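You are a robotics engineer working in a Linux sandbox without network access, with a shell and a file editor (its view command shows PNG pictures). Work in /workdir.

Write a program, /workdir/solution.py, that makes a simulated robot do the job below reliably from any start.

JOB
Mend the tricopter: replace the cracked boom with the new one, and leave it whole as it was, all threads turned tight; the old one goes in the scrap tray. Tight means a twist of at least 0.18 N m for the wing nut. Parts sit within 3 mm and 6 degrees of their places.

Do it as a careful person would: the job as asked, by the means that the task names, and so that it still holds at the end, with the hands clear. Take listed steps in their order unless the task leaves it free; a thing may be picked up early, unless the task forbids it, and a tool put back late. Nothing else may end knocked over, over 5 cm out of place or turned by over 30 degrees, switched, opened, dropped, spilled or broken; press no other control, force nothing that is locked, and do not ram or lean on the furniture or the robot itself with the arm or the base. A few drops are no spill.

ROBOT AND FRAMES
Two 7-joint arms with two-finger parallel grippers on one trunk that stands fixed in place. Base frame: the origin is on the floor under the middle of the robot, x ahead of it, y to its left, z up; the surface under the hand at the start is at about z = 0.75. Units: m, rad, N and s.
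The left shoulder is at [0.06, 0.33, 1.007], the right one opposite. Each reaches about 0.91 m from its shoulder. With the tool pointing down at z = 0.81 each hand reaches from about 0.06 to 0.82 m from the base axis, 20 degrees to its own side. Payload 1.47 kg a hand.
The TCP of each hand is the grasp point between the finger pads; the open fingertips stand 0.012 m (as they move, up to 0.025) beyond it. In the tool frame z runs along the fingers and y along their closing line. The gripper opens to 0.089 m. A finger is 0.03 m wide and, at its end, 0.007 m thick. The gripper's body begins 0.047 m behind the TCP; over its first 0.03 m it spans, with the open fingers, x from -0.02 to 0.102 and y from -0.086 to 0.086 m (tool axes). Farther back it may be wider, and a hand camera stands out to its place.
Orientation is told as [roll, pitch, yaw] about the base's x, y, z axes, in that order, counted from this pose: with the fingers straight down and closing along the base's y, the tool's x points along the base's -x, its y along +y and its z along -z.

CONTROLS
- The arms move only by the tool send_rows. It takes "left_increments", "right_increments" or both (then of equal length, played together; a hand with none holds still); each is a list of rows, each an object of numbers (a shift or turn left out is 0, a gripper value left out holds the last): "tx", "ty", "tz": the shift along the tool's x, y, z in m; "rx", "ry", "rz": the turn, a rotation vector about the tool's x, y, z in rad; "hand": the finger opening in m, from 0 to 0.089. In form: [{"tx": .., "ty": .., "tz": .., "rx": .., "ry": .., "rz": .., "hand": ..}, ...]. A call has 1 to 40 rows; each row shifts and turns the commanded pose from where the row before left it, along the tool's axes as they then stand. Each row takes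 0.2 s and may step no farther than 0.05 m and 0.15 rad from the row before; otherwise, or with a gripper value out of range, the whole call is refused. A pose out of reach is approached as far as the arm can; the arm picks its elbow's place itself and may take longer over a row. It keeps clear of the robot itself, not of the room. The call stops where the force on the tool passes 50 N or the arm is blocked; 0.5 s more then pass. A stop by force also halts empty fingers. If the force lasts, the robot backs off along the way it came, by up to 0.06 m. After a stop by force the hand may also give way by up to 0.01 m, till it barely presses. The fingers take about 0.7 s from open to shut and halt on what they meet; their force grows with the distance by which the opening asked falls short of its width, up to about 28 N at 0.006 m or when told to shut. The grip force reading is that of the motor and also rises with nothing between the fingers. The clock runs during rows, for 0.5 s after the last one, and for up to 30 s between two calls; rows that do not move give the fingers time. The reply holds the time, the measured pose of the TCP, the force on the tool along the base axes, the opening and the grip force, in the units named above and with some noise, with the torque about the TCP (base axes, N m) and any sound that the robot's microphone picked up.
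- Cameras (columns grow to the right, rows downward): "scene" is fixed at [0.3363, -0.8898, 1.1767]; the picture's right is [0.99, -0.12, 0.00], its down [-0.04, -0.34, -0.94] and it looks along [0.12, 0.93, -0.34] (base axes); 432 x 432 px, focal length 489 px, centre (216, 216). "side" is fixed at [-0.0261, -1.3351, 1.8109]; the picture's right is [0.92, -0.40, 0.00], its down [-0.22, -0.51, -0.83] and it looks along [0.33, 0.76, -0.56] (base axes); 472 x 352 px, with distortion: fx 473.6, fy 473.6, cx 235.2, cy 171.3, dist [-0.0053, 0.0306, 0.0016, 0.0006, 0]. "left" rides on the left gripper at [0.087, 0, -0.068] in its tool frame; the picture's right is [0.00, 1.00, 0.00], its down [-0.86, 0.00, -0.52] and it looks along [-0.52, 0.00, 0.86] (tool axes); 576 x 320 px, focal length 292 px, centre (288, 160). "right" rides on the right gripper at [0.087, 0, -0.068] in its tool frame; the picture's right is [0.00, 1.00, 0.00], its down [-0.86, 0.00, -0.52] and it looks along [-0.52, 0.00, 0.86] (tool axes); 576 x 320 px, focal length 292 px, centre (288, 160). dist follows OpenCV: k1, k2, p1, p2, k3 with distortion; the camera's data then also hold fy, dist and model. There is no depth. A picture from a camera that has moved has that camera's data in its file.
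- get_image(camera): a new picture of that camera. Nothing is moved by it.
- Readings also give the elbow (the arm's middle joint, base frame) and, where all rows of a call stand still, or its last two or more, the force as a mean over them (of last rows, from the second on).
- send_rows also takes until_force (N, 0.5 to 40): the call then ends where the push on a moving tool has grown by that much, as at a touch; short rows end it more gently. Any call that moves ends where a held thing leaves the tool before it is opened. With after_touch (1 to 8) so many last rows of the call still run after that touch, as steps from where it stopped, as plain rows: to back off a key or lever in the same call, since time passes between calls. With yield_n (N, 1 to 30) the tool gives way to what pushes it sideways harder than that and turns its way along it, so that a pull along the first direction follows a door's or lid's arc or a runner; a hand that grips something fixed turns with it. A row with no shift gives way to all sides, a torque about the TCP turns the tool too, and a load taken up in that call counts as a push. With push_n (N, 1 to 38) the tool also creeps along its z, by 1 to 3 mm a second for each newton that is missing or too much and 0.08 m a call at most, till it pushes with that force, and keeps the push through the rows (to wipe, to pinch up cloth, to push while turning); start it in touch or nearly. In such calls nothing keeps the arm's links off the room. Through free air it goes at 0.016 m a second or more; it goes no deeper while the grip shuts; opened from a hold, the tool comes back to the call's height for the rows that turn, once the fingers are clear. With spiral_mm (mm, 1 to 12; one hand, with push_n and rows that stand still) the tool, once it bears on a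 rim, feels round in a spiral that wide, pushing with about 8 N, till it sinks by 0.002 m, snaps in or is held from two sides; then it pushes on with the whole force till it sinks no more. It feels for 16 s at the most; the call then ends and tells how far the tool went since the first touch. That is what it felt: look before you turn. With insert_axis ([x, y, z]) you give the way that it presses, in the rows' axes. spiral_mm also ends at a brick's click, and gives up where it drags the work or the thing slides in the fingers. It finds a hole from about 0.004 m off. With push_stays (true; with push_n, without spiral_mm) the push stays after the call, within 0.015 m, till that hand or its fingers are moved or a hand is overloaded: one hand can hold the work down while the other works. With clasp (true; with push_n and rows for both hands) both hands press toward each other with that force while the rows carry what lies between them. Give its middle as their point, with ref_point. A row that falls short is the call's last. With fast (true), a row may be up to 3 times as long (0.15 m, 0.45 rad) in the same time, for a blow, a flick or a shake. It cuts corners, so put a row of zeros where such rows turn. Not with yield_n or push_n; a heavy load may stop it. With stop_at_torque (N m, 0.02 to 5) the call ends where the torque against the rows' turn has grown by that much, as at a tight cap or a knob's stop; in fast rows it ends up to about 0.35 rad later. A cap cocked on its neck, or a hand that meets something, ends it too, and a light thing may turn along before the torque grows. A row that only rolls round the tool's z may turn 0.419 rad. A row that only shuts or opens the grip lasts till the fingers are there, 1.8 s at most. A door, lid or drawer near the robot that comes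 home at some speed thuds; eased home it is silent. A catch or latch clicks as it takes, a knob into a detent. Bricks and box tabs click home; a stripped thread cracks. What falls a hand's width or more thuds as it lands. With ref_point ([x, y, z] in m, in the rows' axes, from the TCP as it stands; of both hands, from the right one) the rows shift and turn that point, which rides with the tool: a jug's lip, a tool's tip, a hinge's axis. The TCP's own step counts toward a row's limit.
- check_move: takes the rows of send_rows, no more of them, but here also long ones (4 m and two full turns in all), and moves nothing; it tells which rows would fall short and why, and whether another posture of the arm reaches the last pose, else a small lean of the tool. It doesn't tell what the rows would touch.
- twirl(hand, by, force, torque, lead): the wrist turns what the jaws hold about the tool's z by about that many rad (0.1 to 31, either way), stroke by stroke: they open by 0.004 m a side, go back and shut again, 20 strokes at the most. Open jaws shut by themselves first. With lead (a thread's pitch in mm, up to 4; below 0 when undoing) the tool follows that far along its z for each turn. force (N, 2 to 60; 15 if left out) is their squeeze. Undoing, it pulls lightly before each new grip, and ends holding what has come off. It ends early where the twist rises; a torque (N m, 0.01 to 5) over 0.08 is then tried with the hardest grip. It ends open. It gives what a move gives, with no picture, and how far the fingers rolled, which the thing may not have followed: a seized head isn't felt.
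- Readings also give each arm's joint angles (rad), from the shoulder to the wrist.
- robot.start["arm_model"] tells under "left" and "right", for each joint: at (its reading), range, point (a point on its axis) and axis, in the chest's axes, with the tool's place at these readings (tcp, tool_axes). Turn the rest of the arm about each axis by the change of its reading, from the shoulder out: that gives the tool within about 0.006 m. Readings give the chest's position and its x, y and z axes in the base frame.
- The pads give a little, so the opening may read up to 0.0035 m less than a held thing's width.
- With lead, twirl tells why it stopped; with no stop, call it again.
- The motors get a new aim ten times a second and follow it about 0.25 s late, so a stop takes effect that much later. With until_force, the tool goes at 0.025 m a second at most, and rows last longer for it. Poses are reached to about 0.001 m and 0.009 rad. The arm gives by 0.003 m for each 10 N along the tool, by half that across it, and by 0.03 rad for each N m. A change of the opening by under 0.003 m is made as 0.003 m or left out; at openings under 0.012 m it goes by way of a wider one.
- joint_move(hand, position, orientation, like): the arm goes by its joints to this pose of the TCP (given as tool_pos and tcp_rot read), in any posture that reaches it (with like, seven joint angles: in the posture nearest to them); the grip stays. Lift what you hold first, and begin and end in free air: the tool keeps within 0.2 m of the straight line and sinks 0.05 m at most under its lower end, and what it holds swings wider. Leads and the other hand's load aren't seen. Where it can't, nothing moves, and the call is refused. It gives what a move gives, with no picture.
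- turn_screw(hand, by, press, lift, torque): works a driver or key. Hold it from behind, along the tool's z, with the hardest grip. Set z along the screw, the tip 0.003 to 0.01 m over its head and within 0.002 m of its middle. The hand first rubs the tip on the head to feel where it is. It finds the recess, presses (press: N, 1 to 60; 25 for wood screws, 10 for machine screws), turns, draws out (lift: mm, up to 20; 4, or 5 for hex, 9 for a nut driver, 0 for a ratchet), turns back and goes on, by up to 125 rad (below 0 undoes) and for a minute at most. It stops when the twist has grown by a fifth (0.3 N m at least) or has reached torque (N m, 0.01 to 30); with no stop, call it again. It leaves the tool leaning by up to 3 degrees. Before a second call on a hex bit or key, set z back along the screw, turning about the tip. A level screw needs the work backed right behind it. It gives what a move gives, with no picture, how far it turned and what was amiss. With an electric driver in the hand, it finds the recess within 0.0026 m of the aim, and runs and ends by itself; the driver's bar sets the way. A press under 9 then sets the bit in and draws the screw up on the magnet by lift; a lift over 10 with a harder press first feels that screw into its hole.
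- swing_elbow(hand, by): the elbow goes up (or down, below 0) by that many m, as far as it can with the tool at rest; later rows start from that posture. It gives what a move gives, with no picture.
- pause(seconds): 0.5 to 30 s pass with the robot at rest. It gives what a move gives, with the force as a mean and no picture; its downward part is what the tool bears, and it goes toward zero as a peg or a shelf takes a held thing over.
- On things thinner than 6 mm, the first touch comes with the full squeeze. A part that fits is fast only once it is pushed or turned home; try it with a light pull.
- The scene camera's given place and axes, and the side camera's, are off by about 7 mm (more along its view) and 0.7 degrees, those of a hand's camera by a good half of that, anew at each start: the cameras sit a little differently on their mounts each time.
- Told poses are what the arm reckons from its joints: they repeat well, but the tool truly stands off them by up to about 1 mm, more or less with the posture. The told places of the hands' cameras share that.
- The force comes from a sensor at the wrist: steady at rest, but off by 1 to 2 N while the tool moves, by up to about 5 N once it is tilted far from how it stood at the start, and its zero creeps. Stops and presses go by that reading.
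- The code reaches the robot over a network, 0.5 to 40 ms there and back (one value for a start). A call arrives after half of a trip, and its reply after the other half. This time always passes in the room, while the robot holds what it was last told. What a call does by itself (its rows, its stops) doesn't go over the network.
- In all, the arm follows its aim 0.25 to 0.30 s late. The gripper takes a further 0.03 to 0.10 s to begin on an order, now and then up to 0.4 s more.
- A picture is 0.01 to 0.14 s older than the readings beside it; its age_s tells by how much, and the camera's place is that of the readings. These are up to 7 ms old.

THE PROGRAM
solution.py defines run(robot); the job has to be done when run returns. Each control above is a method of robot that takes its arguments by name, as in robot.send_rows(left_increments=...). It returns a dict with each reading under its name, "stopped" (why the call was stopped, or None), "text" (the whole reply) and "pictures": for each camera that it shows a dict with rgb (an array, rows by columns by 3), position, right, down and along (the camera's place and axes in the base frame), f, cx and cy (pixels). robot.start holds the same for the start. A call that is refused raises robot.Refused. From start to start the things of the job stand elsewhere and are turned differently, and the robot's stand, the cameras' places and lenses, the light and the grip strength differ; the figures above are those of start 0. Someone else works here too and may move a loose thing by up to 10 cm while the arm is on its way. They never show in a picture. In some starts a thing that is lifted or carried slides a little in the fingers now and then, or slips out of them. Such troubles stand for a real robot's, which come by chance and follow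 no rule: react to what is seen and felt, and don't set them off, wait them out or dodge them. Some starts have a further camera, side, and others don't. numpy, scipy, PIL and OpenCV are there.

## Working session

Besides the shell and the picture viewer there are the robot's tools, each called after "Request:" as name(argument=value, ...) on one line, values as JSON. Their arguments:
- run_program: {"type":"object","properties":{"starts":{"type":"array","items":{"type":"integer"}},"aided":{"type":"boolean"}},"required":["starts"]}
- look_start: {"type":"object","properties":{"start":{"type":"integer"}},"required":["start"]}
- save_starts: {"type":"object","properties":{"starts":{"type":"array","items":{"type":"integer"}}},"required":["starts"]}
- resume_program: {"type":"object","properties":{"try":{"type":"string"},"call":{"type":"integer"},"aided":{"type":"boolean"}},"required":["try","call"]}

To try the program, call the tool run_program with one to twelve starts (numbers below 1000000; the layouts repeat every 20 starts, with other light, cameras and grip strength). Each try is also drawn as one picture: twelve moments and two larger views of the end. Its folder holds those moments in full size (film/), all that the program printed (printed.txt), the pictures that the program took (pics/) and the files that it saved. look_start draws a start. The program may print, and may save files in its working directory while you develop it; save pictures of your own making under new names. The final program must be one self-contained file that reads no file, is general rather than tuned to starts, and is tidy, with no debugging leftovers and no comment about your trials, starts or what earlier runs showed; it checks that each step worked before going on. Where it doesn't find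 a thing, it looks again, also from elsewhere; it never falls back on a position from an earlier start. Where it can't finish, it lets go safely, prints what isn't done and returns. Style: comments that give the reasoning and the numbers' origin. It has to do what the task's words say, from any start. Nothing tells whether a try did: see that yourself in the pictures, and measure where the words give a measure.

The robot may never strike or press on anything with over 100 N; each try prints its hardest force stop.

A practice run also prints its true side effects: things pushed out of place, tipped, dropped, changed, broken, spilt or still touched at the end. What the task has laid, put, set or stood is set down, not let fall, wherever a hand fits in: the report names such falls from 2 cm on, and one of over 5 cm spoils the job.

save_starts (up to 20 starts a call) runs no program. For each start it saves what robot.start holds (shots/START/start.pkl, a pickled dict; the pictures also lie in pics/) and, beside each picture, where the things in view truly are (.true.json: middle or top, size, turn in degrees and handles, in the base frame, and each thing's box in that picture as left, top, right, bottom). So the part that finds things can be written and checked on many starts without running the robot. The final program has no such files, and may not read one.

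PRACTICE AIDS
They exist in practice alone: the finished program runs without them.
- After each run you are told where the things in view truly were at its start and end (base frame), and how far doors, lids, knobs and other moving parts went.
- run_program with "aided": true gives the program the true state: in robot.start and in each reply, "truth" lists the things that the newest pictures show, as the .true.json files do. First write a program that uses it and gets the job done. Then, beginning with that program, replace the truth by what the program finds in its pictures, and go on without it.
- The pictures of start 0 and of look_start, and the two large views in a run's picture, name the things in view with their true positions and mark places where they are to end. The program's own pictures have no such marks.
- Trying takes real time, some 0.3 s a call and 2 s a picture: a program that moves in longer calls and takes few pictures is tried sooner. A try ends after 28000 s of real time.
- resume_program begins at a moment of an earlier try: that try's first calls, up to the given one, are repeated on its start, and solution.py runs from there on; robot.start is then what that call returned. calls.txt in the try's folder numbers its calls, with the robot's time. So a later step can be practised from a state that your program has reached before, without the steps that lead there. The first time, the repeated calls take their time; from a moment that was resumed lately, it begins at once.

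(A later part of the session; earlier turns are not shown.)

```bash
cd /workdir && sed -n 1,560p job.py
```

```text
# ================================================================ the bench: what lies where, and moving over it

# How each loose part is held: the hand's pose in the part's frame, the width between the pads and their opening on
# the way down; then the part's middle (along its x) and its radius as seen from above.
#   Nut: by the flats of both wings, the fingertips 1 mm above its body.
#   Disc: by its rim, the fingertips 3 mm above its underside, and so clear of the booms.
#   Boom: by the bare stick, between the hub's guides and the wiring.
Part = namedtuple('Part', 'pieces grip width opening middle radius')
PARTS = {
    'wing nut': Part([NUT], frame((0, 0, 0.037)), 0.004, 0.03, 0.0, 0.02),
    'clamp disc': Part([DISC], frame((0, 0, 0.025)), 0.055, 0.075, 0.0, 0.03),
    'old boom': Part(BOOM, frame((0.051, 0, 0.029)), 0.012, 0.036, 0.058, 0.072),
    'new boom': Part(BOOM, frame((0.051, 0, 0.029)), 0.012, 0.036, 0.058, 0.072),
}

# How a part that has fallen over is stood up: the point to pinch, the width there, the opening, and how far the
# hand then tilts. It tips the rest of the way by itself. The nut is taken from wing tip to wing tip and the boom
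# by its motor. A nut that is upside down, or nearly, is first turned onto its side. The old boom is taken as it lies.
Toppled = namedtuple('Toppled', 'pinch width opening tilt')
TOPPLED = {
    'wing nut': Toppled((0, 0, 0.0163), 0.035, 0.048, math.radians(65)),
    'new boom': Toppled((0.111, 0, 0.041), 0.028, 0.044, math.radians(75)),
}
NUT_ON_WINGS = Toppled((0, 0, 0.024), 0.035, 0.048, math.radians(32))
NUT_INVERTED = Toppled((0, 0, 0.006), 0.016, 0.034, math.radians(65))

# Heights over the table. Parts are carried low, so that a slip does no harm: their underside passes 8 mm over the
# motor shafts (48 mm), which are the tallest things. An empty hand hovers with its fingertips 80 mm up; from there
# its camera has the place under the fingers in full view.
CARRY = 0.056
HOVER = 0.105

# A part may slide down in the fingers and still be held: at the most by the 14 mm of pad that lie on a boom. So
# each way down begins that much higher and ends by touch.
SLIDE = 0.014


class Bench:
    """What is known of the table and of the things on it, and how a hand gets from one place to another."""

    def __init__(self, robot):
        self.robot = robot
        self.right, self.left = self.arms = Arm(robot, 'right'), Arm(robot, 'left')
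        self.z = 0.75                               # the table's height as the description gives it, until it is felt
        self.bare = np.zeros(GRID.shape[:2], bool)  # where bare table has been seen
        self.where = {}                             # poses of the hub, the tray and the loose parts, as last known
        self.seats = {0, 1, 2}                      # those that hold a boom
        self.held = None                            # the part that is being carried
        self.tipped = []                            # the holds by which the part now wanted has been tilted so far

    def other(self, arm):
        return self.left if arm is self.right else self.right

    def middle(self, name):
        return place(self.where[name], (PARTS[name].middle if name in PARTS else 0, 0, 0))

    # ---------------------------------------------------------------- looking

    def note(self, view):
        self.bare |= view.plan(morph(view.table, cv2.MORPH_OPEN, 3), self.z) > 0.9
        return view

    def look(self, arm):
        return self.note(arm.look())

    def near_a_hand(self, p):
        """Is this in the work area before the robot? Other kit stands farther off."""
        return p[0] > 0.2 and abs(p[1]) < 0.65 and min(apart(p, arm.shoulder) for arm in self.arms) < 0.8

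    def loose(self, p):
        """Could a thing at p be a loose part, and not a piece of the tricopter?"""
        sticks = np.vstack([place(seat(self.where['hub'], k), stick(0, 0.11)) for k in self.seats])
        return np.linalg.norm(sticks[:, :2] - p[:2], axis=1).min() > 0.012 and self.near_a_hand(p)

    def clear_of_hub(self, boom):
        return min(apart(p, self.middle('hub')) for p in place(boom, stick(-0.009, 0.125))) > 0.045

    def standing_boom(self, view, near):
        """The exact pose of a boom near this one, if it stands on the table or in its seat and not across the hub."""
        T = fit_boom(view, near) if near is not None and upright(near) else None
        if T is None or self.clear_of_hub(T):
            return T
        home = seat(self.where['hub'])
        return T if apart(origin(T), origin(home)) < 0.012 and turn_between(T, home) < 0.3 else None

    def boom_in(self, view, name):
        T = self.standing_boom(view, self.where.get(name))
        if T is not None:
            return T
        for quality, rough in find_booms(view, self.z, self.loose):
            if quality > 0.68 and cracked(view, rough) == (name == 'old boom'):
                T = self.standing_boom(view, rough)
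                if T is not None or self.clear_of_hub(rough):
                    return rough if T is None else T
        return None

    def disc_in(self, view):
        """The disc is either on the stud, or on the table clear of the plate and (unlike a print) with table round."""
        prior = self.where.get('clamp disc')
        found = find_disc(view, self.z + DISC_Z, prior)
        if found and apart(origin(found[0]), self.middle('hub')) < 0.005:
            return found[0]
        found = find_disc(view, self.z, prior)
        if not found:
            return None
        T, out = found[0], apart(origin(found[0]), self.middle('hub'))
        return T if out > 0.07 and (out < 0.15 or view.on_table(place(T, ring(0.045, 0, 24))) > 0.4) else None

    def spy(self, view, name):
        """The thing's pose if it shows in this view, which is then also noted; else None."""
        prior = self.where.get(name)
        if name == 'hub':
            T = None if prior is None else fit_hub(view, prior)
            T = find_hub(view, self.z, prior) if T is None else T
        elif name == 'tray':
            T = find_tray(view, self.z, prior)
        elif name == 'clamp disc':
            T = self.disc_in(view)
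        elif name == 'wing nut':
            T = find_nut(view, self.z, prior, self.loose)
        else:
            T = self.boom_in(view, name)
        if T is None or not self.near_a_hand(origin(T)):
            return None
        self.where[name] = T
        return T

    def around(self, arm, p):
        """Views of p from four sides, from high enough to take in more than the 10 cm that a thing may be moved."""
        for wrist in np.array([2.35, 0.8, -0.8, -2.35]) * (1 if arm.wrist > 0 else -1):
            yaw = arm.yaw_for(p, wrist)
            self.travel(arm, frame(arm.in_reach(at(p - 0.02 * heading(yaw), self.z + 0.21)), yaw), 0.08)
            yield self.look(arm)

    def all_over(self, arm):
        """Views that together cover the work area, each part of it from several sides."""
        for out, wrist in ((0.48, -2.2), (0.48, 0.0), (0.48, 2.2), (0.58, 2.8), (0.58, 0.0)):
            for bearing in ((0.1, 0.65, -0.3) if arm is self.right else (-0.2, -0.7)):
                p = arm.in_reach(at(arm.shoulder + out * heading(bearing), self.z + 0.25))
                self.travel(arm, frame(p, arm.yaw_for(p, wrist)))
                yield self.look(arm)

    # ---------------------------------------------------------------- finding room

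    def walls(self):
        """For each cell, the distance to the edge of the table as seen so far. Beyond it there may be a wall."""
        _, labels = cv2.connectedComponents((~morph(self.bare, cv2.MORPH_CLOSE, 3)).astype(np.uint8))
        return depth(labels != labels[0, 0])

    def room(self, but):
        """For each cell, the distance to the nearest thing but this one. The tricopter is 148 mm from stud to tip."""
        room = depth(morph(self.bare, cv2.MORPH_CLOSE, 3))
        for name in self.where.keys() - {but}:
            extent = {'hub': 0.148, 'tray': 0.112}.get(name) or PARTS[name].radius
            room = np.minimum(room, distances(self.middle(name)) - extent)
        return room

    def free_spot(self, arms, radius, cost, but=None):
        """The bare spot of this radius with the least cost that these arms reach; an empty hand looks on for one.

        Each centimetre counts threefold by which it has less than 3 cm to spare, lies within 12 cm of a wall (the
        hand with its camera is about that big) or lies beyond 58 cm, where an arm begins to stretch.
        """
        views = self.all_over(arms[0])
        while True:
            room = self.room(but)
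            total = cost + 3 * np.clip(0.12 - self.walls(), 0, None) + 3 * np.clip(radius + 0.03 - room, 0, None)
            total[room < radius] = np.inf
            for arm in arms:
                out = distances(arm.shoulder)
                total += 3 * np.clip(out - 0.58, 0, None)
                total[(out < (0.3 if arm is self.right else 0.38)) | (out > 0.68)] = np.inf
            if np.isfinite(total.min()):
                return cheapest(total, self.z)
            if self.held is not None or next(views, None) is None:
                raise Mishap('there is no free place on the table')

    # ---------------------------------------------------------------- getting about

    def travel(self, arm, goal, gap=None, exact=False):
        """Take a hand to the goal: straight up, across above everything, and straight down with a stop on touch."""
        self.withdraw(self.other(arm))
        if arm.resting or (arm.twisted() and self.held is None):
            self.unfold(arm, goal)
        high = max(arm.aim[2, 3], goal[2, 3])
        if apart(origin(arm.aim), origin(goal)) > 0.02 or turn_between(arm.aim, goal) > 0.2:
            high = max(high, self.z + (HOVER if self.held is None else CARRY + PARTS[self.held].grip[2, 3]))
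        if arm.aim[2, 3] < min(high - 0.002, self.z + HOVER):
            arm.rise(min(high, self.z + HOVER + 0.02), 0.015)
        step = 0.04 if self.held is None else 0.025
        if turn_between(arm.aim, goal) > 0.6 and high < self.z + 0.18:
            self.turn_in_the_open(arm, goal, high, step)
        if goal[2, 3] < min(self.z + HOVER, high) - 0.002:
            arm.go(raised(goal, min(high, self.z + HOVER)), step, gap)
            arm.go(goal, 0.01, exact=exact, until_force=5)
        else:
            arm.go(goal, step, gap, exact)

    def unfold(self, arm, goal):
        """Bring the arm over the goal in its plain posture. A move by the joints may sag 5 cm, so it starts higher."""
        safe = self.z + HOVER + 0.06
        if arm.aim[2, 3] < safe - 0.01:
            arm.rise(safe)
        p = arm.in_reach(at(origin(goal), max(goal[2, 3], safe)))
        arm.resting = False
        arm.swing(frame(p, arm.yaw_for(p, np.clip(arm.wrist_at(p, yaw_of(goal)), -2.8, 2.8))))

    def turn_in_the_open(self, arm, goal, z, step):
        """The camera sweeps 10 cm round a hand that turns; if the way passes nearer to a wall, turn on a detour."""
        start, end, walls = origin(arm.aim), origin(goal), self.walls()
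        if walls[distances(start, end) < CELL].min(initial=1) < 0.1:
            barred = (walls < 0.11) | (distances(arm.shoulder) > 0.66)
            via = cheapest(distances(start) + distances(end) + 9 * barred, z)
            for T in (arm.aim, goal):
                arm.go(frame(via, yaw_of(T) + arm.bearing(via) - arm.bearing(origin(T))), step)

    def withdraw(self, arm):
        """Fold an arm away before its own shoulder, the elbow leaning in, where it is clear of the other and a wall."""
        if not arm.resting:
            arm.rise(self.z + HOVER + 0.02)
            p = at(arm.shoulder + 0.32 * heading(0.2 * arm.sign - 0.3), self.z + (0.3 if arm is self.right else 0.45))
            arm.swing(frame(p, arm.yaw_for(p, np.clip(arm.wrist, -2.4, 2.4))), 0.35)
            arm.resting = True


# ================================================================ handling: searching, picking up and setting down

class Handling(Bench):
    """Gets a named part into a hand and out of it again, wherever and however it lies."""

    # ---------------------------------------------------------------- searching

    def search(self, arm, name):
        """Look from all sides where the thing was last known, freeing it if it lies askew; then look everywhere."""
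        if self.held is not None:
            self.put_aside(arm)
            self.search(arm, name)
            raise Mishap('the %s had been moved' % name)
        for _ in range(3 * (name in self.where)):
            views = []
            for view in self.around(arm, self.middle(name)):
                if self.spy(view, name) is not None:
                    return self.where[name]
                views.append(view)
            if name not in PARTS or not self.rescue(arm, name, views):
                break
        for view in self.all_over(arm):
            if self.spy(view, name) is not None:
                return self.where[name]
        raise Mishap('the %s is nowhere to be seen' % name)

    def sight(self, arm, name):
        T = self.spy(self.look(arm), name)
        return self.search(arm, name) if T is None else T

    def over_hub(self, offset):
        """Take the right hand to the pose offset(hub), measure the hub afresh from there, and give that view."""
        arm = self.right
        for _ in range(4):
            hub = self.where['hub']
            self.travel(arm, offset(hub))
            view = self.look(arm)
            T = fit_hub(view, hub)
            if T is not None:
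                self.where['hub'] = T
                return view
            if self.spy(view, 'hub') is None:
                self.search(arm, 'hub')
        raise Mishap('the hub cannot be made out')

    # ---------------------------------------------------------------- picking up

    def hold_for(self, name):
        """The hold that suits the part as it lies.

        On its side and on its wings the nut has much the same outline, so what has been tried counts for more than
        the picture: once turned off its wings it is taken to be on its side, until that has failed twice.
        """
        T, last = self.where[name], self.tipped[-2:]
        if upright(T):
            return PARTS[name]
        if name == 'wing nut' and inverted(T):
            return NUT_INVERTED
        if name == 'wing nut' and NUT_ON_WINGS not in last and (T[2, 2] < -0.3 or len(last) == 2):
            return NUT_ON_WINGS
        return TOPPLED.get(name, PARTS[name])

    def grip_pose(self, arm, name):
        """Where the hand has to be to take the part as it now lies, with the wrist near its middle if it may."""
        T, hold = self.where[name], self.hold_for(name)
        if hold is NUT_INVERTED:                    # the fingertips 10 mm up, so that the pads cover its body
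            return frame(at(origin(T), self.z + 0.035), arm.nearest_yaw(T, math.pi, 0.0))
        if hold is not PARTS[name]:                 # the fingertips just off the table, the camera over the part's foot
            z = self.z + fingertip(hold.width) + 0.0006
            return frame(at(place(T, hold.pinch), z), math.atan2(-T[1, 2], -T[0, 2]))
        if not upright(T):                          # a boom on its side, the fingertips 2 mm off the table
            return frame(at(place(T, (0.051, 0, 0.012)), self.z + 0.027), yaw_of(T))
        if name == 'wing nut':
            T = frame(origin(T), arm.nearest_yaw(T, math.pi, 0.0))
        elif name == 'clamp disc' and T[2, 3] > self.z + 0.01:      # on the stud: the fingers come down between booms
            T = frame(origin(T), arm.nearest_yaw(self.where['hub'], math.pi / 3, 0.0))
        elif name == 'clamp disc':
            T = frame(origin(T), arm.yaw_for(origin(T), 0.0))
        return T @ PARTS[name].grip

    def reaches(self, arm, name):
        return apart(origin(self.grip_pose(arm, name)), arm.shoulder) < arm.reach(self.z + HOVER)

    def level_wings(self, arm):
        """A nut on its side may rest on one wing. Half-open fingers press both wings down until they lie level."""
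        opening = arm.gap
        arm.release(0.023)
        arm.lower(self.z + 0.0102 + fingertip(0.023), 3.0, 0.008)
        arm.go(arm.by(0.004 * UP), 0.001)
        arm.release(opening)

    def reach_for(self, arm, name):
        """Bring the open fingers round the part, and give the hold that they are set for.

        The part may be moved while the arm is on its way, so it is measured from just above it, and once more when
        the fingers are beside it. Any change begins the approach again. A part that twice fails to show from nearby
        where it seemed to be from afar lies askew.
        """
        unseen = blocked = lost = 0
        for _ in range(8):
            if not self.reaches(arm, name):
                self.search(arm, name)
                if not self.reaches(arm, name) and self.reaches(self.other(arm), name):
                    self.pass_on(name, self.other(arm), self.middle('hub'))
                continue
            standing = upright(self.where[name])
            self.travel(arm, raised(self.grip_pose(arm, name), self.z + HOVER), self.hold_for(name).opening)
            if self.spy(self.look(arm), name) is None:
                lost += 1
                if lost > 1:
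                    self.rescue(arm, name, list(self.around(arm, self.middle(name))))
                self.search(arm, name)
                continue
            goal = self.grip_pose(arm, name)
            if apart(origin(goal), origin(arm.aim)) > 0.015 or turn_between(goal, arm.aim) > 0.2 or \
                    arm.aim[2, 3] > self.z + HOVER + 0.01 or upright(self.where[name]) != standing:
                continue
            arm.go(raised(goal, max(goal[2, 3] + 0.03, self.z + 0.078)), 0.02, exact=True)
            if self.hold_for(name) is TOPPLED['wing nut']:
                self.level_wings(arm)
            if arm.lower(goal[2, 3], 4.0, 0.0):     # a finger has landed on something
                blocked += 1
                if blocked > standing:
                    self.rescue(arm, name, list(self.around(arm, self.middle(name))))
            elif standing and self.spy(self.look(arm), name) is None and not unseen:
                unseen += 1                         # once only, as the fingers themselves may hide it
            else:
                goal = self.grip_pose(arm, name)
                if apart(origin(goal), origin(arm.pose)) < 0.006 and turn_between(goal, arm.pose) < 0.15:
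                    if np.linalg.norm(origin(goal) - origin(arm.pose)) > 0.0008 or turn_between(goal, arm.pose) > 0.02:
                        arm.aim = arm.pose
                        arm.go(goal)
                    return self.hold_for(name)
        raise Mishap('the %s could not be gripped' % name)

    def fetch(self, arm, name):
        """Grip the part, standing it up first if need be. Gives its pose in the hand; the pads centre and square it."""
        if name not in self.where:
            self.search(arm, name)
        for _ in range(5):
            hold = self.reach_for(arm, name)
            if hold is PARTS[name]:
                arm.shut(hold.width)
                if name == 'wing nut' and arm.gap > 0.012:      # that is its body: it is upside down after all
                    hold = NUT_INVERTED
                else:
                    arm.confirm(hold.width)
                    self.held, self.tipped = name, []
                    inside = relative(arm.pose, self.where[name])
                    yaw = yaw_of(inside) - (0 if name == 'clamp disc' else wrap(yaw_of(inside), math.pi))
                    return frame((inside[0, 3], 0, inside[2, 3]), yaw)
            elif not arm.close_in():
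                raise Mishap('the fallen %s was missed' % name)
            arm.width, self.held = arm.gap, name
            self.stand_up(arm, hold)
        raise Mishap('the %s will not stand' % name)

    def lift(self, arm):
        arm.rise(self.z + CARRY + PARTS[self.held].grip[2, 3], 0.008)

    # ---------------------------------------------------------------- parts that have fallen

    def stand_up(self, arm, hold):
        """Carry a fallen part to a free spot, tilt the hand until the part is nearly upright, and set it down.

        The tilted hand lies low over the 12 cm behind the part, which have to be clear. The arm can tilt it that
        far when it is well stretched and the wrist stands at about 50 degrees.
        """
        name = self.held
        here, radius, room = origin(arm.pose), PARTS[name].radius + 0.03, self.room(name)
        plans = []
        for wrist in (-0.85, 0.85):
            yaw = arm.yaw_for(here, wrist)
            behind = [ndimage.shift(room, -d * heading(yaw)[:2] / CELL, order=0) for d in (0.06, 0.12)]
            cost = distances(here) + 4 * np.clip(0.05 - np.minimum(*behind), 0, None) + \
                3 * np.clip(0.5 - distances(arm.shoulder), 0, None)
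            p = self.free_spot([arm], radius, cost, name)
            plans.append((-cost.flat[distances(p).argmin()] - 0.02 * abs(arm.wrist - wrist), (p, yaw)))
        p, yaw = best_of(plans)
        self.lift(arm)
        self.travel(arm, frame(at(p, arm.aim[2, 3]), yaw))
        arm.go(frame(at(p, self.z + 0.075), yaw, hold.tilt), 0.02, until_force=10)
        arm.lower(self.z + 0.015, 3.0, 0.045)
        arm.release(hold.opening + 0.01)
        self.held, self.tipped = None, self.tipped + [hold]
        self.where[name] = frame(at(p - 0.015 * heading(yaw), self.z), yaw)
        arm.go(arm.by(0.05 * arm.aim[:3, 2] + 0.02 * UP), 0.01)
        arm.go(frame(at(p, self.z + HOVER + 0.03), yaw), 0.02)
        self.sight(arm, name)

    def locate_askew(self, name, views):
        """A part in any pose near where it was last known, as (middle, pose of the fingertips, opening), or None."""
        hub, part = self.where['hub'], PARTS[name]
        booms = [place(seat(hub, k), piece) for k in self.seats for piece in BOOM]
        fixed = [place(hub, piece) for piece in HUB] + [place(self.where['tray'], piece) for piece in TRAY_WALLS]
        others = [place(self.where[other], piece) for other in self.where.keys() & PARTS.keys() - {name}
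                  for piece in PARTS[other].pieces]
        points, _ = views[0].patch(at(self.middle(name), self.z), 0.13, 0.001)
        floor = relief(booms + others + fixed, points)
        masks = []
        for view in views:
            if name == 'wing nut':
                mask = (greyness(view) > 0.6) & (view.norm[..., 1] > 0.62)
            else:                                   # closing the wood's mask bridges the rivet and the tape
                mask = view.orange if name == 'clamp disc' else morph(view.timber, cv2.MORPH_CLOSE, 17)
            masks.append(mask & view.open & ~morph(view.outline(np.eye(4), booms), cv2.MORPH_DILATE, 3))
        bodies = carve(views, masks, points, floor)
        if part.pieces is BOOM:
            bodies = sticks_through(bodies, views, masks)
            black = [morph(view.dark & ~view.outline(np.eye(4), booms + fixed), cv2.MORPH_OPEN, 5) for view in views]
            motors = carve(views, black, points, floor)
        for spots in bodies:                        # the part has the right size and, unlike a print, table round it
            middle = spots.mean(0)
            size = np.linalg.norm(spots - middle, axis=1).max() / part.radius
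            if not 0.3 < size < 1.3 or self.bare[abs(distances(middle) - 0.09) < CELL].mean() < 0.35:
                continue
            if part.pieces is BOOM:                 # by the stick if there is room beside it, or else by the motor
                own = [m for m in motors if len(m) and np.linalg.norm(spots - m.mean(0), axis=1).min() < 0.025]
                pinch = pinch_for(spots, 0.023, points, np.maximum(floor, relief(motors, points))) or \
                    pinch_for(np.vstack([spots, *own]), 0.055, points, floor, 0.017)
            else:
                pinch = pinch_for(spots, 0.07, points, floor)
            if pinch:
                return (at(middle, self.z), *pinch)
        return None

    def rescue(self, arm, name, views):
        """Move a part that lies askew to bare table, where it comes to one of its known rests. False if none shows."""
        found = self.locate_askew(name, views)
        if found is None:
            return False
        part, (middle, tips, opening) = PARTS[name], found
        carry = self.free_spot([arm], part.radius + 0.03, distances(middle), name) - middle
        goal = frame(origin(tips) + 0.025 * UP, arm.nearest_yaw(tips, math.pi, 0.0))
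        self.travel(arm, raised(goal, self.z + HOVER), opening, exact=True)
        unloaded = arm.rest()
        arm.lower(goal[2, 3], 4.0, 0.0)
        self.where[name] = frame(middle, yaw_of(goal)) @ frame((-part.middle, 0, 0))
        if not arm.close_in():
            arm.release(opening)
            return True
        # A short lift weighs the catch: each part is under 1 N, and the tricopter is over 2.5 N.
        arm.go(arm.by(0.008 * UP), 0.002)
        if arm.rest()[2] < unloaded[2] - 1.8:
            arm.go(arm.by(-0.008 * UP), 0.002)
            arm.release(opening)
            return True
        arm.width, self.held = arm.gap, name
        arm.rise(self.z + HOVER + 0.015, 0.005)
        self.travel(arm, arm.by(carry))
        arm.lower(self.z + 0.025, 5.0, 0.04)
        self.where[name] = shifted(self.where[name], carry)
        on_edge = name == 'clamp disc' and arm.gap < 0.02
        arm.release(0.089 if on_edge else opening)
        self.held = None
        if on_edge:                                 # held by its faces, it stays on its rim: one finger tips it over
            arm.rise(self.z + 0.058)
            arm.go(arm.by(0.06 * arm.aim[:3, 1]), 0.004, until_force=5)
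            self.where[name] = shifted(self.where[name], 0.033 * arm.aim[:3, 1])
        return True

    # ---------------------------------------------------------------- setting down

    def set_down(self, arm, z, wary=True):
        """Lower the part until it is felt to stand, which should be with the hand at z, and only then let go.

        If it stops higher than a slide in the fingers explains, it has landed on something; a wary hand holds on.
        """
        name = self.held
        arm.lower(z - 0.004, 3.0, SLIDE + 0.004)
        if wary and arm.pose[2, 3] > z + SLIDE + 0.002:
            self.bare &= distances(origin(arm.pose)) > 0.03
            raise Mishap('the %s stopped above the place where it was to be set down' % name)
        arm.release(max(PARTS[name].opening, arm.gap + 0.012))
        self.note_let_go(arm)

    def note_let_go(self, arm):
        self.where[self.held] = raised(arm.pose @ np.linalg.inv(PARTS[self.held].grip), self.z)
        self.held = None

    def park(self, arm, p, yaw, wary=True):
        """Set the part down on the table at p, and see that it is there."""
        name = self.held
        self.travel(arm, frame(at(p, arm.aim[2, 3]), yaw))
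        self.set_down(arm, self.z + PARTS[name].grip[2, 3], wary)
        arm.rise(self.z + HOVER)
        self.sight(arm, name)

    def put_aside(self, arm):
        """Free the hand at the nearest spot with room for the part and the open fingers, however it hangs in them."""
        part = PARTS[self.held]
        self.lift(arm)
        p = self.free_spot([arm], max(part.radius, part.opening / 2 + 0.015), distances(origin(arm.aim)), self.held)
        self.park(arm, p, yaw_of(arm.aim), wary=False)

    def pass_on(self, name, giver, destination):
        """One arm sets the part down on the way to its destination, placed and turned so that both can take it."""
        p = self.free_spot(self.arms, 0.075, distances(self.middle(name)) + distances(destination), name)
        yaw = min(np.arange(0, 2 * math.pi, 0.1), key=lambda yaw: max(abs(arm.wrist_at(p, yaw)) for arm in self.arms))
        self.fetch(giver, name)
        self.lift(giver)
        self.park(giver, p, yaw)


# ================================================================ the job

CLEAR_OF_WINGS = 0.045      # an opening at which the fingers turn round the nut's wings with 5 mm to spare
NUT_GRIP = PARTS['wing nut'].grip[2, 3]
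THREAD = 0.0065             # the nut's way along the stud: the 8 mm that stand over the disc, less the lead-in
TIGHT = 0.29                # N m: the 0.18 that are asked for, and a good half more for the sensor's drift and friction
TRIES = 10                  # for each step; a part can slip several times running


class Job(Handling):
    """The steps. The right hand does all the work at the hub; the left only helps where the right cannot reach.

    The tricopter is light and stands loose, so a twist on the nut would turn all of it. The hand therefore presses
    it onto the table through the nut while it turns.
    """

    def __init__(self, robot):
        super().__init__(robot)
        self.first_views = [self.note(View(robot.start['pictures'][arm.side], arm.mount, arm.gap)) for arm in self.arms]
        self.give = None                    # how far the aim has to be set off for each newton of press
        self.zero = self.slack = None       # the force and the twist that the hand reads when it bears nothing
        self.strokes = 0                    # half turns that it took to get the nut off
        self.disc_yaw = None                # how the disc was turned on the hub
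        self.disc_wrist = 0.0

    # ---------------------------------------------------------------- getting to know the place

    def feel_table(self):
        """Touch a bare spot with the shut fingers: once quickly, and once slowly for the measure."""
```

```bash
cd /workdir && sed -n 560,1122p job.py
```

```text
        """Touch a bare spot with the shut fingers: once quickly, and once slowly for the measure."""
        arm = self.right
        p = self.free_spot([arm], 0.05, distances(origin(arm.pose)))
        self.travel(arm, frame(at(p, self.z + HOVER), arm.yaw_for(p, -2.2)), 0.0)
        if not arm.lower(self.z - 0.02, 4.0, 0.0):
            raise Mishap('the table is not where it should be')
        arm.go(arm.by(0.004 * UP))
        if not arm.lower(arm.aim[2, 3] - 0.008, 3.0):
            raise Mishap('the table is not where it should be')
        self.z = arm.pose[2, 3] - fingertip(arm.gap)
        arm.go(raised(arm.aim, self.z + HOVER), 0.03, gap=CLEAR_OF_WINGS)

    def find(self, name):
        if name in self.where or not any(self.spy(view, name) is not None for view in self.first_views):
            self.search(self.right, name)

    def survey(self):
        """Find everything before anything is taken apart, while the disc still lies flat as a target for the camera."""
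        self.find('hub')
        self.calibrate(self.right)
        self.first_views[0].remount(self.right.mount)
        self.find('tray')
        self.find('new boom')
        if self.scrapper(seat(self.where['hub'])) is self.left:
            self.calibrate(self.left)
        # A pressing arm gives upward (0.3 mm a newton, and the pads nearly as much again) and outward.
        self.give = -0.00055 * UP - 0.0002 * heading(self.right.bearing(self.middle('hub')))

    def calibrate(self, arm):
        """Measure how a camera sits on its mount. It is off by some 4 mm, and the parts fit within about 1 mm.

        The disc's dots are viewed from four sides and two heights. Only the true mount lets all views agree.
        """
        seen = []
        for wrist, height in ((-2.2, 0.15), (-2.2, HOVER), (-0.7, HOVER), (0.8, HOVER), (2.2, HOVER), (2.2, 0.15)):
            p = arm.in_reach(at(origin(self.where['hub']), self.z + height))
            self.travel(arm, frame(p, arm.yaw_for(p, wrist)), CLEAR_OF_WINGS)
            view = self.look(arm)
            found = find_disc(view, self.z + DISC_Z, self.where['hub'])
            if found:
                seen.append((view, *found))
            if not found or apart(origin(found[0]), origin(self.where['hub'])) > 0.02:
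                self.sight(arm, 'hub')
        seen = [s for s in seen if apart(origin(s[1]), origin(seen[-1][1])) < 0.02]
        if len(seen) < 4:
            raise Mishap('the clamp disc was not seen well enough to check the camera')
        first = seen[0][1]

        def misses(x):                      # x: the mount, kept within three times its stated error, and the disc
            out = [x[:6] / (0.012, 0.012, 0.02, 0.025, 0.025, 0.025)]
            for view, T, dots, uv in seen:
                view.remount(x[:6])
                sixths = yaw_of(T) - yaw_of(first) - wrap(yaw_of(T) - yaw_of(first), math.pi / 3)
                out.append((view.pixels(place(nudged(first, x[6:] + (0, 0, sixths)), dots)) - uv).ravel())
            return np.concatenate(out)
        x = solve(misses, np.zeros(9))
        if np.median(np.abs(misses(x))) > 0.8:
            raise Mishap('the views of the clamp disc do not agree')
        arm.mount = x[:6]
        disc = self.where['clamp disc'] = nudged(first, x[6:])
        self.where['hub'] = shifted(self.where['hub'], at(origin(disc) - origin(self.where['hub']), 0))
        self.disc_yaw = yaw_of(disc) - yaw_of(self.where['hub'])

    # ---------------------------------------------------------------- working on the nut
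    # It is turned in strokes of half a turn, so that its wings stand the same way at each new grip. "Base" is the
    # hand's pose on the nut without any press; it follows the thread from stroke to stroke.

    def over_stud(self, height, wrist=None, yaw=None):
        """Take the hand over the stud, at this wrist angle or yaw, and give the view from there."""
        def offset(hub):
            p = origin(hub) + height * UP
            return frame(p, self.right.yaw_for(p, wrist) if yaw is None else yaw)
        return self.over_hub(offset)

    def nut_on_stud(self, wrist):
        """The nut's pose on the stud and how far it stands above the disc, or (None, None).

        The camera looks at a slant, so a raised nut seems to lie behind the stud; that shift gives its height.
        """
        view = self.over_stud(HOVER, wrist)
        stud = origin(self.where['hub'])
        overlap, nut = fit_nut(view, greyness(view), standing_nuts(stud + NUT_Z * UP))
        ray, offset = origin(nut) + 0.012 * UP - view.eye, (origin(nut) - stud)[:2]
        rise = np.clip(-ray[2] * (offset @ ray[:2]) / (ray[:2] @ ray[:2]), 0, STUD_Z - NUT_Z)
        if overlap < 0.45 or np.linalg.norm(offset + rise * ray[:2] / ray[2]) > 0.004:
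            return None, None
        return nut, rise

    def pinch_nut(self, wrist):
        """Grip the nut on the stud, with the wrist near this angle. Gives the base, or None if it is not there."""
        arm = self.right
        nut, rise = self.nut_on_stud(wrist)
        if nut is None:
            return None
        self.over_stud(HOVER, yaw=arm.nearest_yaw(nut, math.pi, wrist))
        height = NUT_Z + NUT_GRIP + (rise if rise > 0.002 else 0)
        arm.go(frame(origin(self.where['hub']) + height * UP, yaw_of(arm.aim)), 0.005, CLEAR_OF_WINGS, exact=True,
               until_force=5)
        self.zero, self.slack = arm.rest(), arm.twist
        arm.grip(PARTS['wing nut'].width)
        return arm.aim

    def risen(self, base):
        return base[2, 3] - self.z - NUT_Z - NUT_GRIP

    def bear(self, base, force):
        """Press straight down on the nut, correcting the aim until less than 2 N is missing or pushes sideways."""
        arm = self.right
        for _ in range(5):
            arm.play(arm.toward(origin(base) + force * self.give, 0.005) + [{}] * 3)
            miss = arm.force - self.zero - force * UP
            self.give = np.clip(self.give + miss * (0.0002, 0.0002, 0.0004) / force, (-4e-4, -4e-4, -8e-4), 4e-4)
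            if np.abs(miss).max() < 2:
                break

    def regrip(self, base, back, rise, look):
        """Ease off, open, turn back, and grip the nut again where the thread has taken it. Gives the new base.

        The tricopter can creep on the table, so every few strokes the hub is measured anew.
        """
        arm = self.right
        arm.width = None
        p = origin(base) + rise * UP
        arm.play(arm.toward(origin(base)) + [{'hand': CLEAR_OF_WINGS}] + arm.toward(p) + arm.spin(back))
        hub = fit_hub(arm.look(), self.where['hub']) if look else None
        if hub is not None:
            self.where['hub'] = hub
            p = at(origin(hub), p[2])
        if hub is not None or np.linalg.norm(origin(arm.pose) - p) > 0.0015:
            arm.aim = arm.pose
            arm.go(frame(p, yaw_of(arm.pose)))
        self.slack = arm.twist
        arm.grip(PARTS['wing nut'].width)
        return arm.aim

    def nut_holds(self, base, lifts=(0.003,)):
        """Does a light pull on the nut take up the tricopter? Half of its 2.7 N counts as yes."""
        arm = self.right
        rows = arm.toward(origin(base))
        for lift in lifts:
            arm.play(rows + arm.line(raised(arm.aim, base[2, 3] + lift), 0.002) + [{}] * 4)
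            if arm.force[2] - self.zero[2] < -1.3:
                return True
            rows = []
        return False

    def nut_comes_off(self, base):
        """Lift by stages, as the last thread may still catch when the arm's own give has been taken up."""
        self.held = 'wing nut'
        if self.nut_holds(base, (0.003, 0.009, 0.015, 0.02)):
            self.held = None
        return self.held is not None

    def leave_nut(self, base):
        arm = self.right
        arm.play(arm.toward(origin(base)))
        arm.release(CLEAR_OF_WINGS)

    # ---------------------------------------------------------------- taking apart

    def parking(self, name):
        """A spot for the nut or the disc: near the hub, but off the booms' ways and, if need be, the left arm's."""
        hub = self.where['hub']
        cost = distances(origin(hub))
        for end in self.where.keys() & {'tray', 'new boom'}:
            cost = cost + 2 * np.clip(0.12 - distances(place(hub, (0.08, 0, 0)), self.middle(end)), 0, None)
        if self.scrapper(seat(hub)) is None:
            cost = cost + np.clip(0.75 - distances(self.left.shoulder), 0, None)
        return self.free_spot([self.right], PARTS[name].opening / 2 + 0.025, cost, name)

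    def unscrew(self):
        """Turn the nut off the stud and end holding it; False if it is not on the stud.

        Once it has risen 4 mm the press is light, and after each stroke a pull tells if the nut is free.
        """
        arm = self.right
        base = self.pinch_nut(1.2)
        if base is None:
            return False
        if self.risen(base) < 0.004:
            self.bear(base, 15)
        elif self.nut_comes_off(base):
            return True
        turn = arm.wrist + math.pi / 2
        for stroke in range(24):
            nearly = self.risen(base) > 0.004
            rows = arm.toward(origin(base) + (6 if nearly else 15) * self.give)
            breakaway = 0.5 * (stroke == 0)         # the first half radian goes slowly
            if arm.play(rows + arm.spin(breakaway, 0.1) + arm.spin(turn - breakaway)):
                raise Mishap('the wing nut does not turn')
            self.strokes = min(round(2 * THREAD / PITCH), self.strokes + 1)
            if nearly and self.nut_comes_off(base):
                return True
            rise = PITCH * turn / (2 * math.pi) if self.risen(base) < THREAD - PITCH / 2 else 0
            base, turn = self.regrip(base, -math.pi, rise, stroke % 3 == 0), math.pi
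        raise Mishap('the wing nut does not come off')

    def take_nut_off(self):
        arm = self.right
        p = self.parking('wing nut')
        if self.unscrew():
            self.lift(arm)
            self.park(arm, p, arm.yaw_for(p, 0.0))
        else:                                       # it has fallen, and has to be found
            self.where.setdefault('wing nut', self.where['hub'])
            self.sight(arm, 'wing nut')

    def disc_on_stud(self):
        for wrist in (0.0, 0.8, 1.6, -0.8):
            T = self.spy(self.over_stud(HOVER, wrist), 'clamp disc')
            if T is not None:
                return apart(origin(T), self.middle('hub')) < 0.005
        return False

    def take_disc_off(self):
        arm = self.right
        if self.disc_on_stud():
            p = self.parking('clamp disc')
            self.fetch(arm, 'clamp disc')
            self.disc_wrist = arm.wrist_at(origin(arm.pose), yaw_of(arm.pose))
            self.lift(arm)
            self.park(arm, p, arm.yaw_for(p, 0.0))
        else:
            self.sight(arm, 'clamp disc')

    def tray_goal(self, arm):
        """The hand's pose over the tray that lays the boom along it, as near its middle as the arm gets; or None.

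        The boom is 134 mm by 34 in a tray of 192 by 92, and it is held 7 mm short of its middle.
        """
        tray, height = self.where['tray'], self.z + CARRY + PARTS['old boom'].grip[2, 3]
        reach = arm.reach(height) - 0.008
        spots = place(tray, box((-0.012, 0, 0.012), (-0.01, 0, 0.01), (0,)))
        p = min(spots, key=lambda p: apart(p, origin(tray)) + 9 * max(0, apart(p, arm.shoulder) + 0.007 - reach))
        yaw = arm.nearest_yaw(tray, math.pi, 0.0)
        p = p - 0.007 * heading(yaw)
        return frame(at(p, height), yaw) if apart(p, arm.shoulder) < reach else None

    def scrapper(self, boom):
        """The arm that reaches both a boom at this pose and the tray, if there is one."""
        grip = boom @ PARTS['old boom'].grip
        for arm in self.arms:
            if self.tray_goal(arm) is not None and apart(origin(grip), arm.shoulder) < 0.69 and \
                    (arm is self.right or abs(arm.wrist_at(origin(grip), yaw_of(grip))) < 2.8):
                return arm
        return None

    def across_tray(self, arm, height):
        """Measure the tray from above and give that view. With the camera across it, both its ends are in sight."""
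        for _ in range(4):
            tray = self.where['tray']
            yaw = arm.nearest_yaw(tray @ turned(math.pi / 2), math.pi, 0.0)
            self.travel(arm, frame(arm.in_reach(at(origin(tray) + 0.03 * heading(yaw), self.z + height)), yaw))
            view = self.look(arm)
            T = self.spy(view, 'tray')
            if T is None:
                self.search(arm, 'tray')
            elif apart(origin(T), origin(tray)) < 0.02:
                return view
        raise Mishap('the tray cannot be made out')

    def in_tray(self, view):
        """Does wood show within the tray's walls? The boom's bare stick covers a twentieth of its floor."""
        floor = box(np.arange(-0.09, 0.09, 0.002), np.arange(-0.044, 0.045, 0.002), (0.02,))
        inside = place(self.where['tray'], floor)
        return view.share(view.timber, inside) > 0.012 and view.share(view.red, inside) > 0.3

    def scrap_old_boom(self):
        name, grip = 'old boom', PARTS['old boom'].grip[2, 3]
        self.where.setdefault(name, seat(self.where['hub']))
        self.seats.discard(0)
        if self.scrapper(self.where[name]) is None:
            self.pass_on(name, min(self.arms, key=lambda arm: self.tray_goal(arm) is not None), self.middle('tray'))
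        arm = self.scrapper(self.where[name])
        if arm is None:
            raise Mishap('the tray is out of reach')
        self.fetch(arm, name)
        self.lift(arm)
        self.across_tray(arm, CARRY + grip)
        goal = self.tray_goal(arm)
        if goal is None:
            raise Mishap('the tray is out of reach')
        self.travel(arm, goal)
        self.set_down(arm, self.z + TRAY_FLOOR + grip)
        if not self.in_tray(self.across_tray(arm, HOVER + 0.02)):
            raise Mishap('the old boom is not in the tray')
        del self.where[name]

    # ---------------------------------------------------------------- putting together

    def rivet_miss(self):
        """How far the new boom's rivet is from its place, in all three axes, where two views' rays meet; or None."""
        matrix, offset = np.zeros((3, 3)), np.zeros(3)
        for turn in (0.9, -0.9):
            view = self.over_hub(lambda hub: hub @ frame((0, 0, HOVER), turn))
            T = seat(self.where['hub'])
            uv = find_rivet(view, T)
            if uv is None:
                return None
            way = view.onto(uv, self.z) - view.eye
            across = np.eye(3) - np.outer(way, way) / (way @ way)
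            matrix, offset = matrix + across, offset + across @ (view.eye - place(T, RIVET))
        return np.linalg.solve(matrix, offset)

    def seated(self, miss):
        """Note the new boom as fitted if its rivet is this near its place. The job allows 3 mm."""
        if miss is None or abs(miss[2]) > 0.0025 or math.hypot(*miss[:2]) > 0.0022:
            return False
        del self.where['new boom']
        self.seats.add(0)
        return True

    def fit_new_boom(self):
        """Lower the boom between the guides, let go, and see that its pin has gone into its hole.

        A pin that stands on the plate holds the rivet 6 mm high; the boom is then shifted by what is missing.
        """
        arm, name = self.right, 'new boom'
        to_hand = np.linalg.inv(self.fetch(arm, name))
        self.lift(arm)
        self.over_hub(lambda hub: seat(hub) @ frame((-0.012, 0, CARRY)) @ to_hand)
        goal = seat(self.where['hub']) @ to_hand
        arm.go(shifted(goal, CARRY * UP))
        arm.go(shifted(goal, (0.007 + SLIDE) * UP), 0.006, exact=True, until_force=5)
        for _ in range(4):
            arm.lower(goal[2, 3] - 0.005, 6.0, 0.02)
            grip = arm.pose
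            arm.release(PARTS[name].opening)
            self.held, self.where[name] = None, seat(self.where['hub'])
            miss = self.rivet_miss()
            if self.seated(miss):
                return
            if miss is None or not -0.0025 < miss[2] < 0.009:
                break
            self.travel(arm, grip, exact=True)
            arm.grip(PARTS[name].width)
            self.held = name
            arm.go(arm.by(0.005 * UP), 0.002)
            arm.go(shifted(raised(grip, arm.aim[2, 3]), -at(miss, 0)), exact=True)
        raise Mishap('the new boom is not in its seat')

    def put_disc_back(self):
        """Lower the disc over the stud, turned as it was. The height at which it stops tells how that went.

        On the stud's top (20 mm high), it is tried again 1 or 2 mm to a side. Stopped 5 to 12 mm high, it has
        either slid in the fingers or lies on a boom that has left its seat; it is put aside, and the boom looked at.
        """
        arm, name = self.right, 'clamp disc'
        if 0 not in self.seats and not self.seated(self.rivet_miss()):
            self.fit_new_boom()
        inside = self.fetch(arm, name)
        self.lift(arm)

        def hand_for(hub, height):
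            wanted = frame(origin(hub), yaw_of(hub) + self.disc_yaw - yaw_of(inside))
            yaw = arm.nearest_yaw(wanted, math.pi / 3, self.disc_wrist) + yaw_of(inside)
            return frame(origin(hub) + height * UP, yaw) @ np.linalg.inv(inside)
        self.over_hub(lambda hub: hand_for(hub, CARRY))
        goal = hand_for(self.where['hub'], DISC_Z)
        for hop in np.vstack([np.zeros(3), ring(0.001, 0, 6), ring(0.002, 0, 12)]):
            arm.go(shifted(goal, hop + (STUD_Z - DISC_Z + SLIDE) * UP), 0.005, exact=True)
            arm.lower(goal[2, 3] - 0.004, 3.0, 0.03)
            if arm.pose[2, 3] < goal[2, 3] + 0.005:
                break
            if arm.pose[2, 3] < goal[2, 3] + 0.012:
                self.where['new boom'] = seat(self.where['hub'])
                self.seats.discard(0)
                raise Mishap('the clamp disc stood high on the booms')
            arm.go(arm.by(0.005 * UP))
        else:
            raise Mishap('the clamp disc does not go over the stud')
        arm.release(PARTS[name].opening)
        self.held, self.where[name] = None, raised(self.where['hub'], self.z + DISC_Z)
        if not self.disc_on_stud():
            raise Mishap('the clamp disc does not lie flat on the booms')

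    def start_nut(self):
        """Set the nut on the stud and give it half a turn under a light press, until a pull shows that it holds."""
        arm, name = self.right, 'wing nut'
        inside = self.fetch(arm, name)
        self.lift(arm)
        self.over_stud(CARRY + NUT_GRIP, -math.pi / 2)
        yaw = yaw_of(arm.aim)
        top = frame(origin(self.where['hub']) + STUD_Z * UP, yaw) @ frame(-origin(inside))
        for hop in np.vstack([np.zeros(3), ring(0.001, 0, 6)]):
            arm.go(shifted(top, hop + SLIDE * UP), 0.005, exact=True)
            self.zero = arm.rest()
            if not arm.lower(top[2, 3] - 0.008, 3.0, 0.02):
                break
            base = frame(origin(arm.pose), yaw)
            arm.play(arm.toward(origin(base) + 4 * self.give) + arm.spin(-math.pi, 0.3))
            if self.nut_holds(base):
                self.held = None
                del self.where[name]
                return shifted(base, min(0, THREAD - self.risen(base)) * UP)
            arm.go(arm.by(0.005 * UP))
            arm.play(arm.spin(math.pi))
        raise Mishap('the wing nut does not take the thread')

    def screw_nut_on(self):
        """Run the nut down to two turns short of where it was, which leaves the disc free to be turned."""
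        arm = self.right
        if 'wing nut' not in self.where:            # it has taken the thread already
            if self.nut_on_stud(0.0)[0] is not None:
                return
            self.take_nut_off()
        elif apart(self.middle('wing nut'), self.middle('hub')) < 0.04:     # it was lost over the stud
            self.take_nut_off()
        base = self.start_nut()
        for stroke in range(max(1, self.strokes - 4)):
            base = self.regrip(base, math.pi, -PITCH / 2, stroke % 3 == 0)
            rows = arm.toward(origin(base) + 12 * self.give) + arm.spin(arm.wrist - math.pi / 2)
            if arm.play(rows, stop_at_torque=0.22):
                break
        self.leave_nut(base)

    def boom_skews(self):
        """For each seat in which views from all round show a sound boom, how askew that stands."""
        skews = [[], [], []]
        for view in self.around(self.right, self.middle('hub')):
            hub = self.spy(view, 'hub')
            for k in range(3 * (hub is not None)):
                T = seat(hub, k)
                if taken(view, T) and not cracked(view, T):
                    skews[k].append(skew_in_seat(view, T))
        return {k: abs(np.median(found)) for k, found in enumerate(skews) if len(found) > 1}

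    def straighten_booms(self):
        """The hub creeps while the nut is turned and the booms' feet stay behind, as far as the guides' play allows.

        A degree is 2 mm at the motor. A boom in reach that is off by more is squeezed where it should be, which
        centres it, before the nut clamps it for good.
        """
        arm, part = self.right, PARTS['new boom']

        def grip_for(k):
            T = seat(self.where['hub'], k) @ part.grip
            return frame(origin(T), arm.nearest_yaw(T, math.pi, 0.0))
        for k, skew in self.boom_skews().items():
            if skew > math.radians(1) and apart(origin(grip_for(k)), arm.shoulder) < arm.reach(self.z + HOVER):
                self.over_stud(HOVER, yaw=yaw_of(grip_for(k)))
                self.travel(arm, grip_for(k), part.opening, exact=True)
                arm.grip(part.width)
                arm.release(part.opening)

    def square_disc(self):
        """The pull on the nut may have jogged the disc; from 2.5 of the 6 degrees that are allowed, turn it back."""
        arm, name = self.right, 'clamp disc'
        for _ in range(3):
            seen = self.disc_on_stud()
            turn = wrap(yaw_of(self.where['hub']) + self.disc_yaw - yaw_of(self.where[name]), math.pi / 3)
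            if not seen or abs(turn) < math.radians(2.5):
                return
            self.travel(arm, self.grip_pose(arm, name), PARTS[name].opening, exact=True)
            arm.grip(PARTS[name].width)
            arm.play(arm.spin(turn, 0.05))
            arm.release(PARTS[name].opening)

    def tighten_nut(self):
        base = self.pinch_nut(-math.pi / 2)
        if base is None:
            raise Mishap('the wing nut is not on the stud')
        for stroke in range(20):
            if self.tightening_stroke(base):
                return
            base = self.regrip(base, math.pi, -PITCH / 2 if self.risen(base) > 0.0003 else 0, stroke % 3 == 1)
        raise Mishap('the wing nut does not come tight')

    def tightening_stroke(self, base):
        """Turn on in short steps, reading the twist at rest after each; True once the nut is tight.

        A press of 20 N holds the tricopter on the table against about 0.5 N m. Once the nut bears on the disc, the
        twist grows by about 0.5 N m a radian; each step goes half of the way that is missing, so none overshoots.
        A stroke that has got that far runs on to near the wrist's end.
        """
        arm = self.right
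        self.bear(base, 20)
        for _ in range(40):
            twist = arm.twist - self.slack
            if twist > TIGHT:
                arm.play(arm.spin(0.045 * twist))   # unwind the arm (0.03 rad a N m) and the pads, and no more
                self.leave_nut(base)
                print('The wing nut is tightened to %.2f N m.' % twist)
                return True
            if arm.wrist > (1.5 if twist < 0.07 else 2.7):
                return False
            if arm.play(arm.spin(-np.clip(TIGHT - twist, 0.05, 0.27), 0.14)):
                raise Mishap('the wing nut is jammed')
        return False

    def inspect(self):
        nut, rise = self.nut_on_stud(0.0)
        if nut is None or rise > 0.003:
            raise Mishap('the wing nut is not down on the clamp disc')
        skews = self.boom_skews()
        if len(skews) < 3:
            raise Mishap('a sound boom is not seen in each seat')
        skew = math.degrees(max(skews.values()))
        if skew > 3.5:                              # its middle, 48 mm from where it swivels, is then 3 mm off
            raise Mishap('a boom stands askew by %.1f degrees' % skew)
        print('The booms stand straight within %.1f degrees.' % skew)

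    # ---------------------------------------------------------------- when things go wrong

    def recover(self):
        """Leave both hands empty and in free air. What is still held is set down; what was lost is looked for later."""
        for arm in self.arms:
            arm.read(self.robot.pause(seconds=0.5))
            arm.aim = arm.pose
            if arm.width is not None and self.held is not None:
                self.put_aside(arm)
            elif arm.pose[2, 3] < self.z + HOVER + 0.03:
                if self.held is not None:
                    self.note_let_go(arm)
                arm.release(max(arm.gap + 0.012, 0.03))
                arm.go(frame(arm.in_reach(at(origin(arm.aim), self.z + HOVER + 0.03), 0.01), yaw_of(arm.aim)), 0.02)

    def persist(self, step):
        """Do a step, beginning it again after a mishap, a refused call or a picture that nothing can be made of."""
        troubles = (Mishap, self.robot.Refused, ValueError, LookupError, cv2.error)
        for _ in range(TRIES):
            try:
                step()
                return True
            except troubles as mishap:
                print('Trying again:', mishap)
            try:
                self.recover()
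            except troubles as mishap:
                print('While clearing the hands:', mishap)
        return False

    def finish(self, arm):
        """Set down whatever the hand may still hold, right where it is, and fold the arm away."""
        if arm.width is not None:
            arm.lower(self.z + 0.02, 3.0, 0.03)
            arm.release(min(0.089, arm.gap + 0.02))
            self.held = None
        self.withdraw(arm)


def run(robot):
    job = Job(robot)
    steps = [('feel the table', job.feel_table),
             ('find the parts', job.survey),
             ('take the wing nut off', job.take_nut_off),
             ('take the clamp disc off', job.take_disc_off),
             ('lay the cracked boom in the scrap tray', job.scrap_old_boom),
             ('fit the new boom', job.fit_new_boom),
             ('put the clamp disc back', job.put_disc_back),
             ('screw the wing nut on', job.screw_nut_on),
             ('straighten the booms', job.straighten_booms),
             ('turn the clamp disc as it was', job.square_disc),
             ('tighten the wing nut', job.tighten_nut),
             ('check the tricopter', job.inspect)]
    for i, (_, step) in enumerate(steps):
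        if not job.persist(step):
            print('Not done: ' + '; '.join(what for what, _ in steps[i:]))
            break
    else:
        print('The tricopter is mended.')
    for arm in (job.left, job.right):
        job.persist(lambda: job.finish(arm))
```

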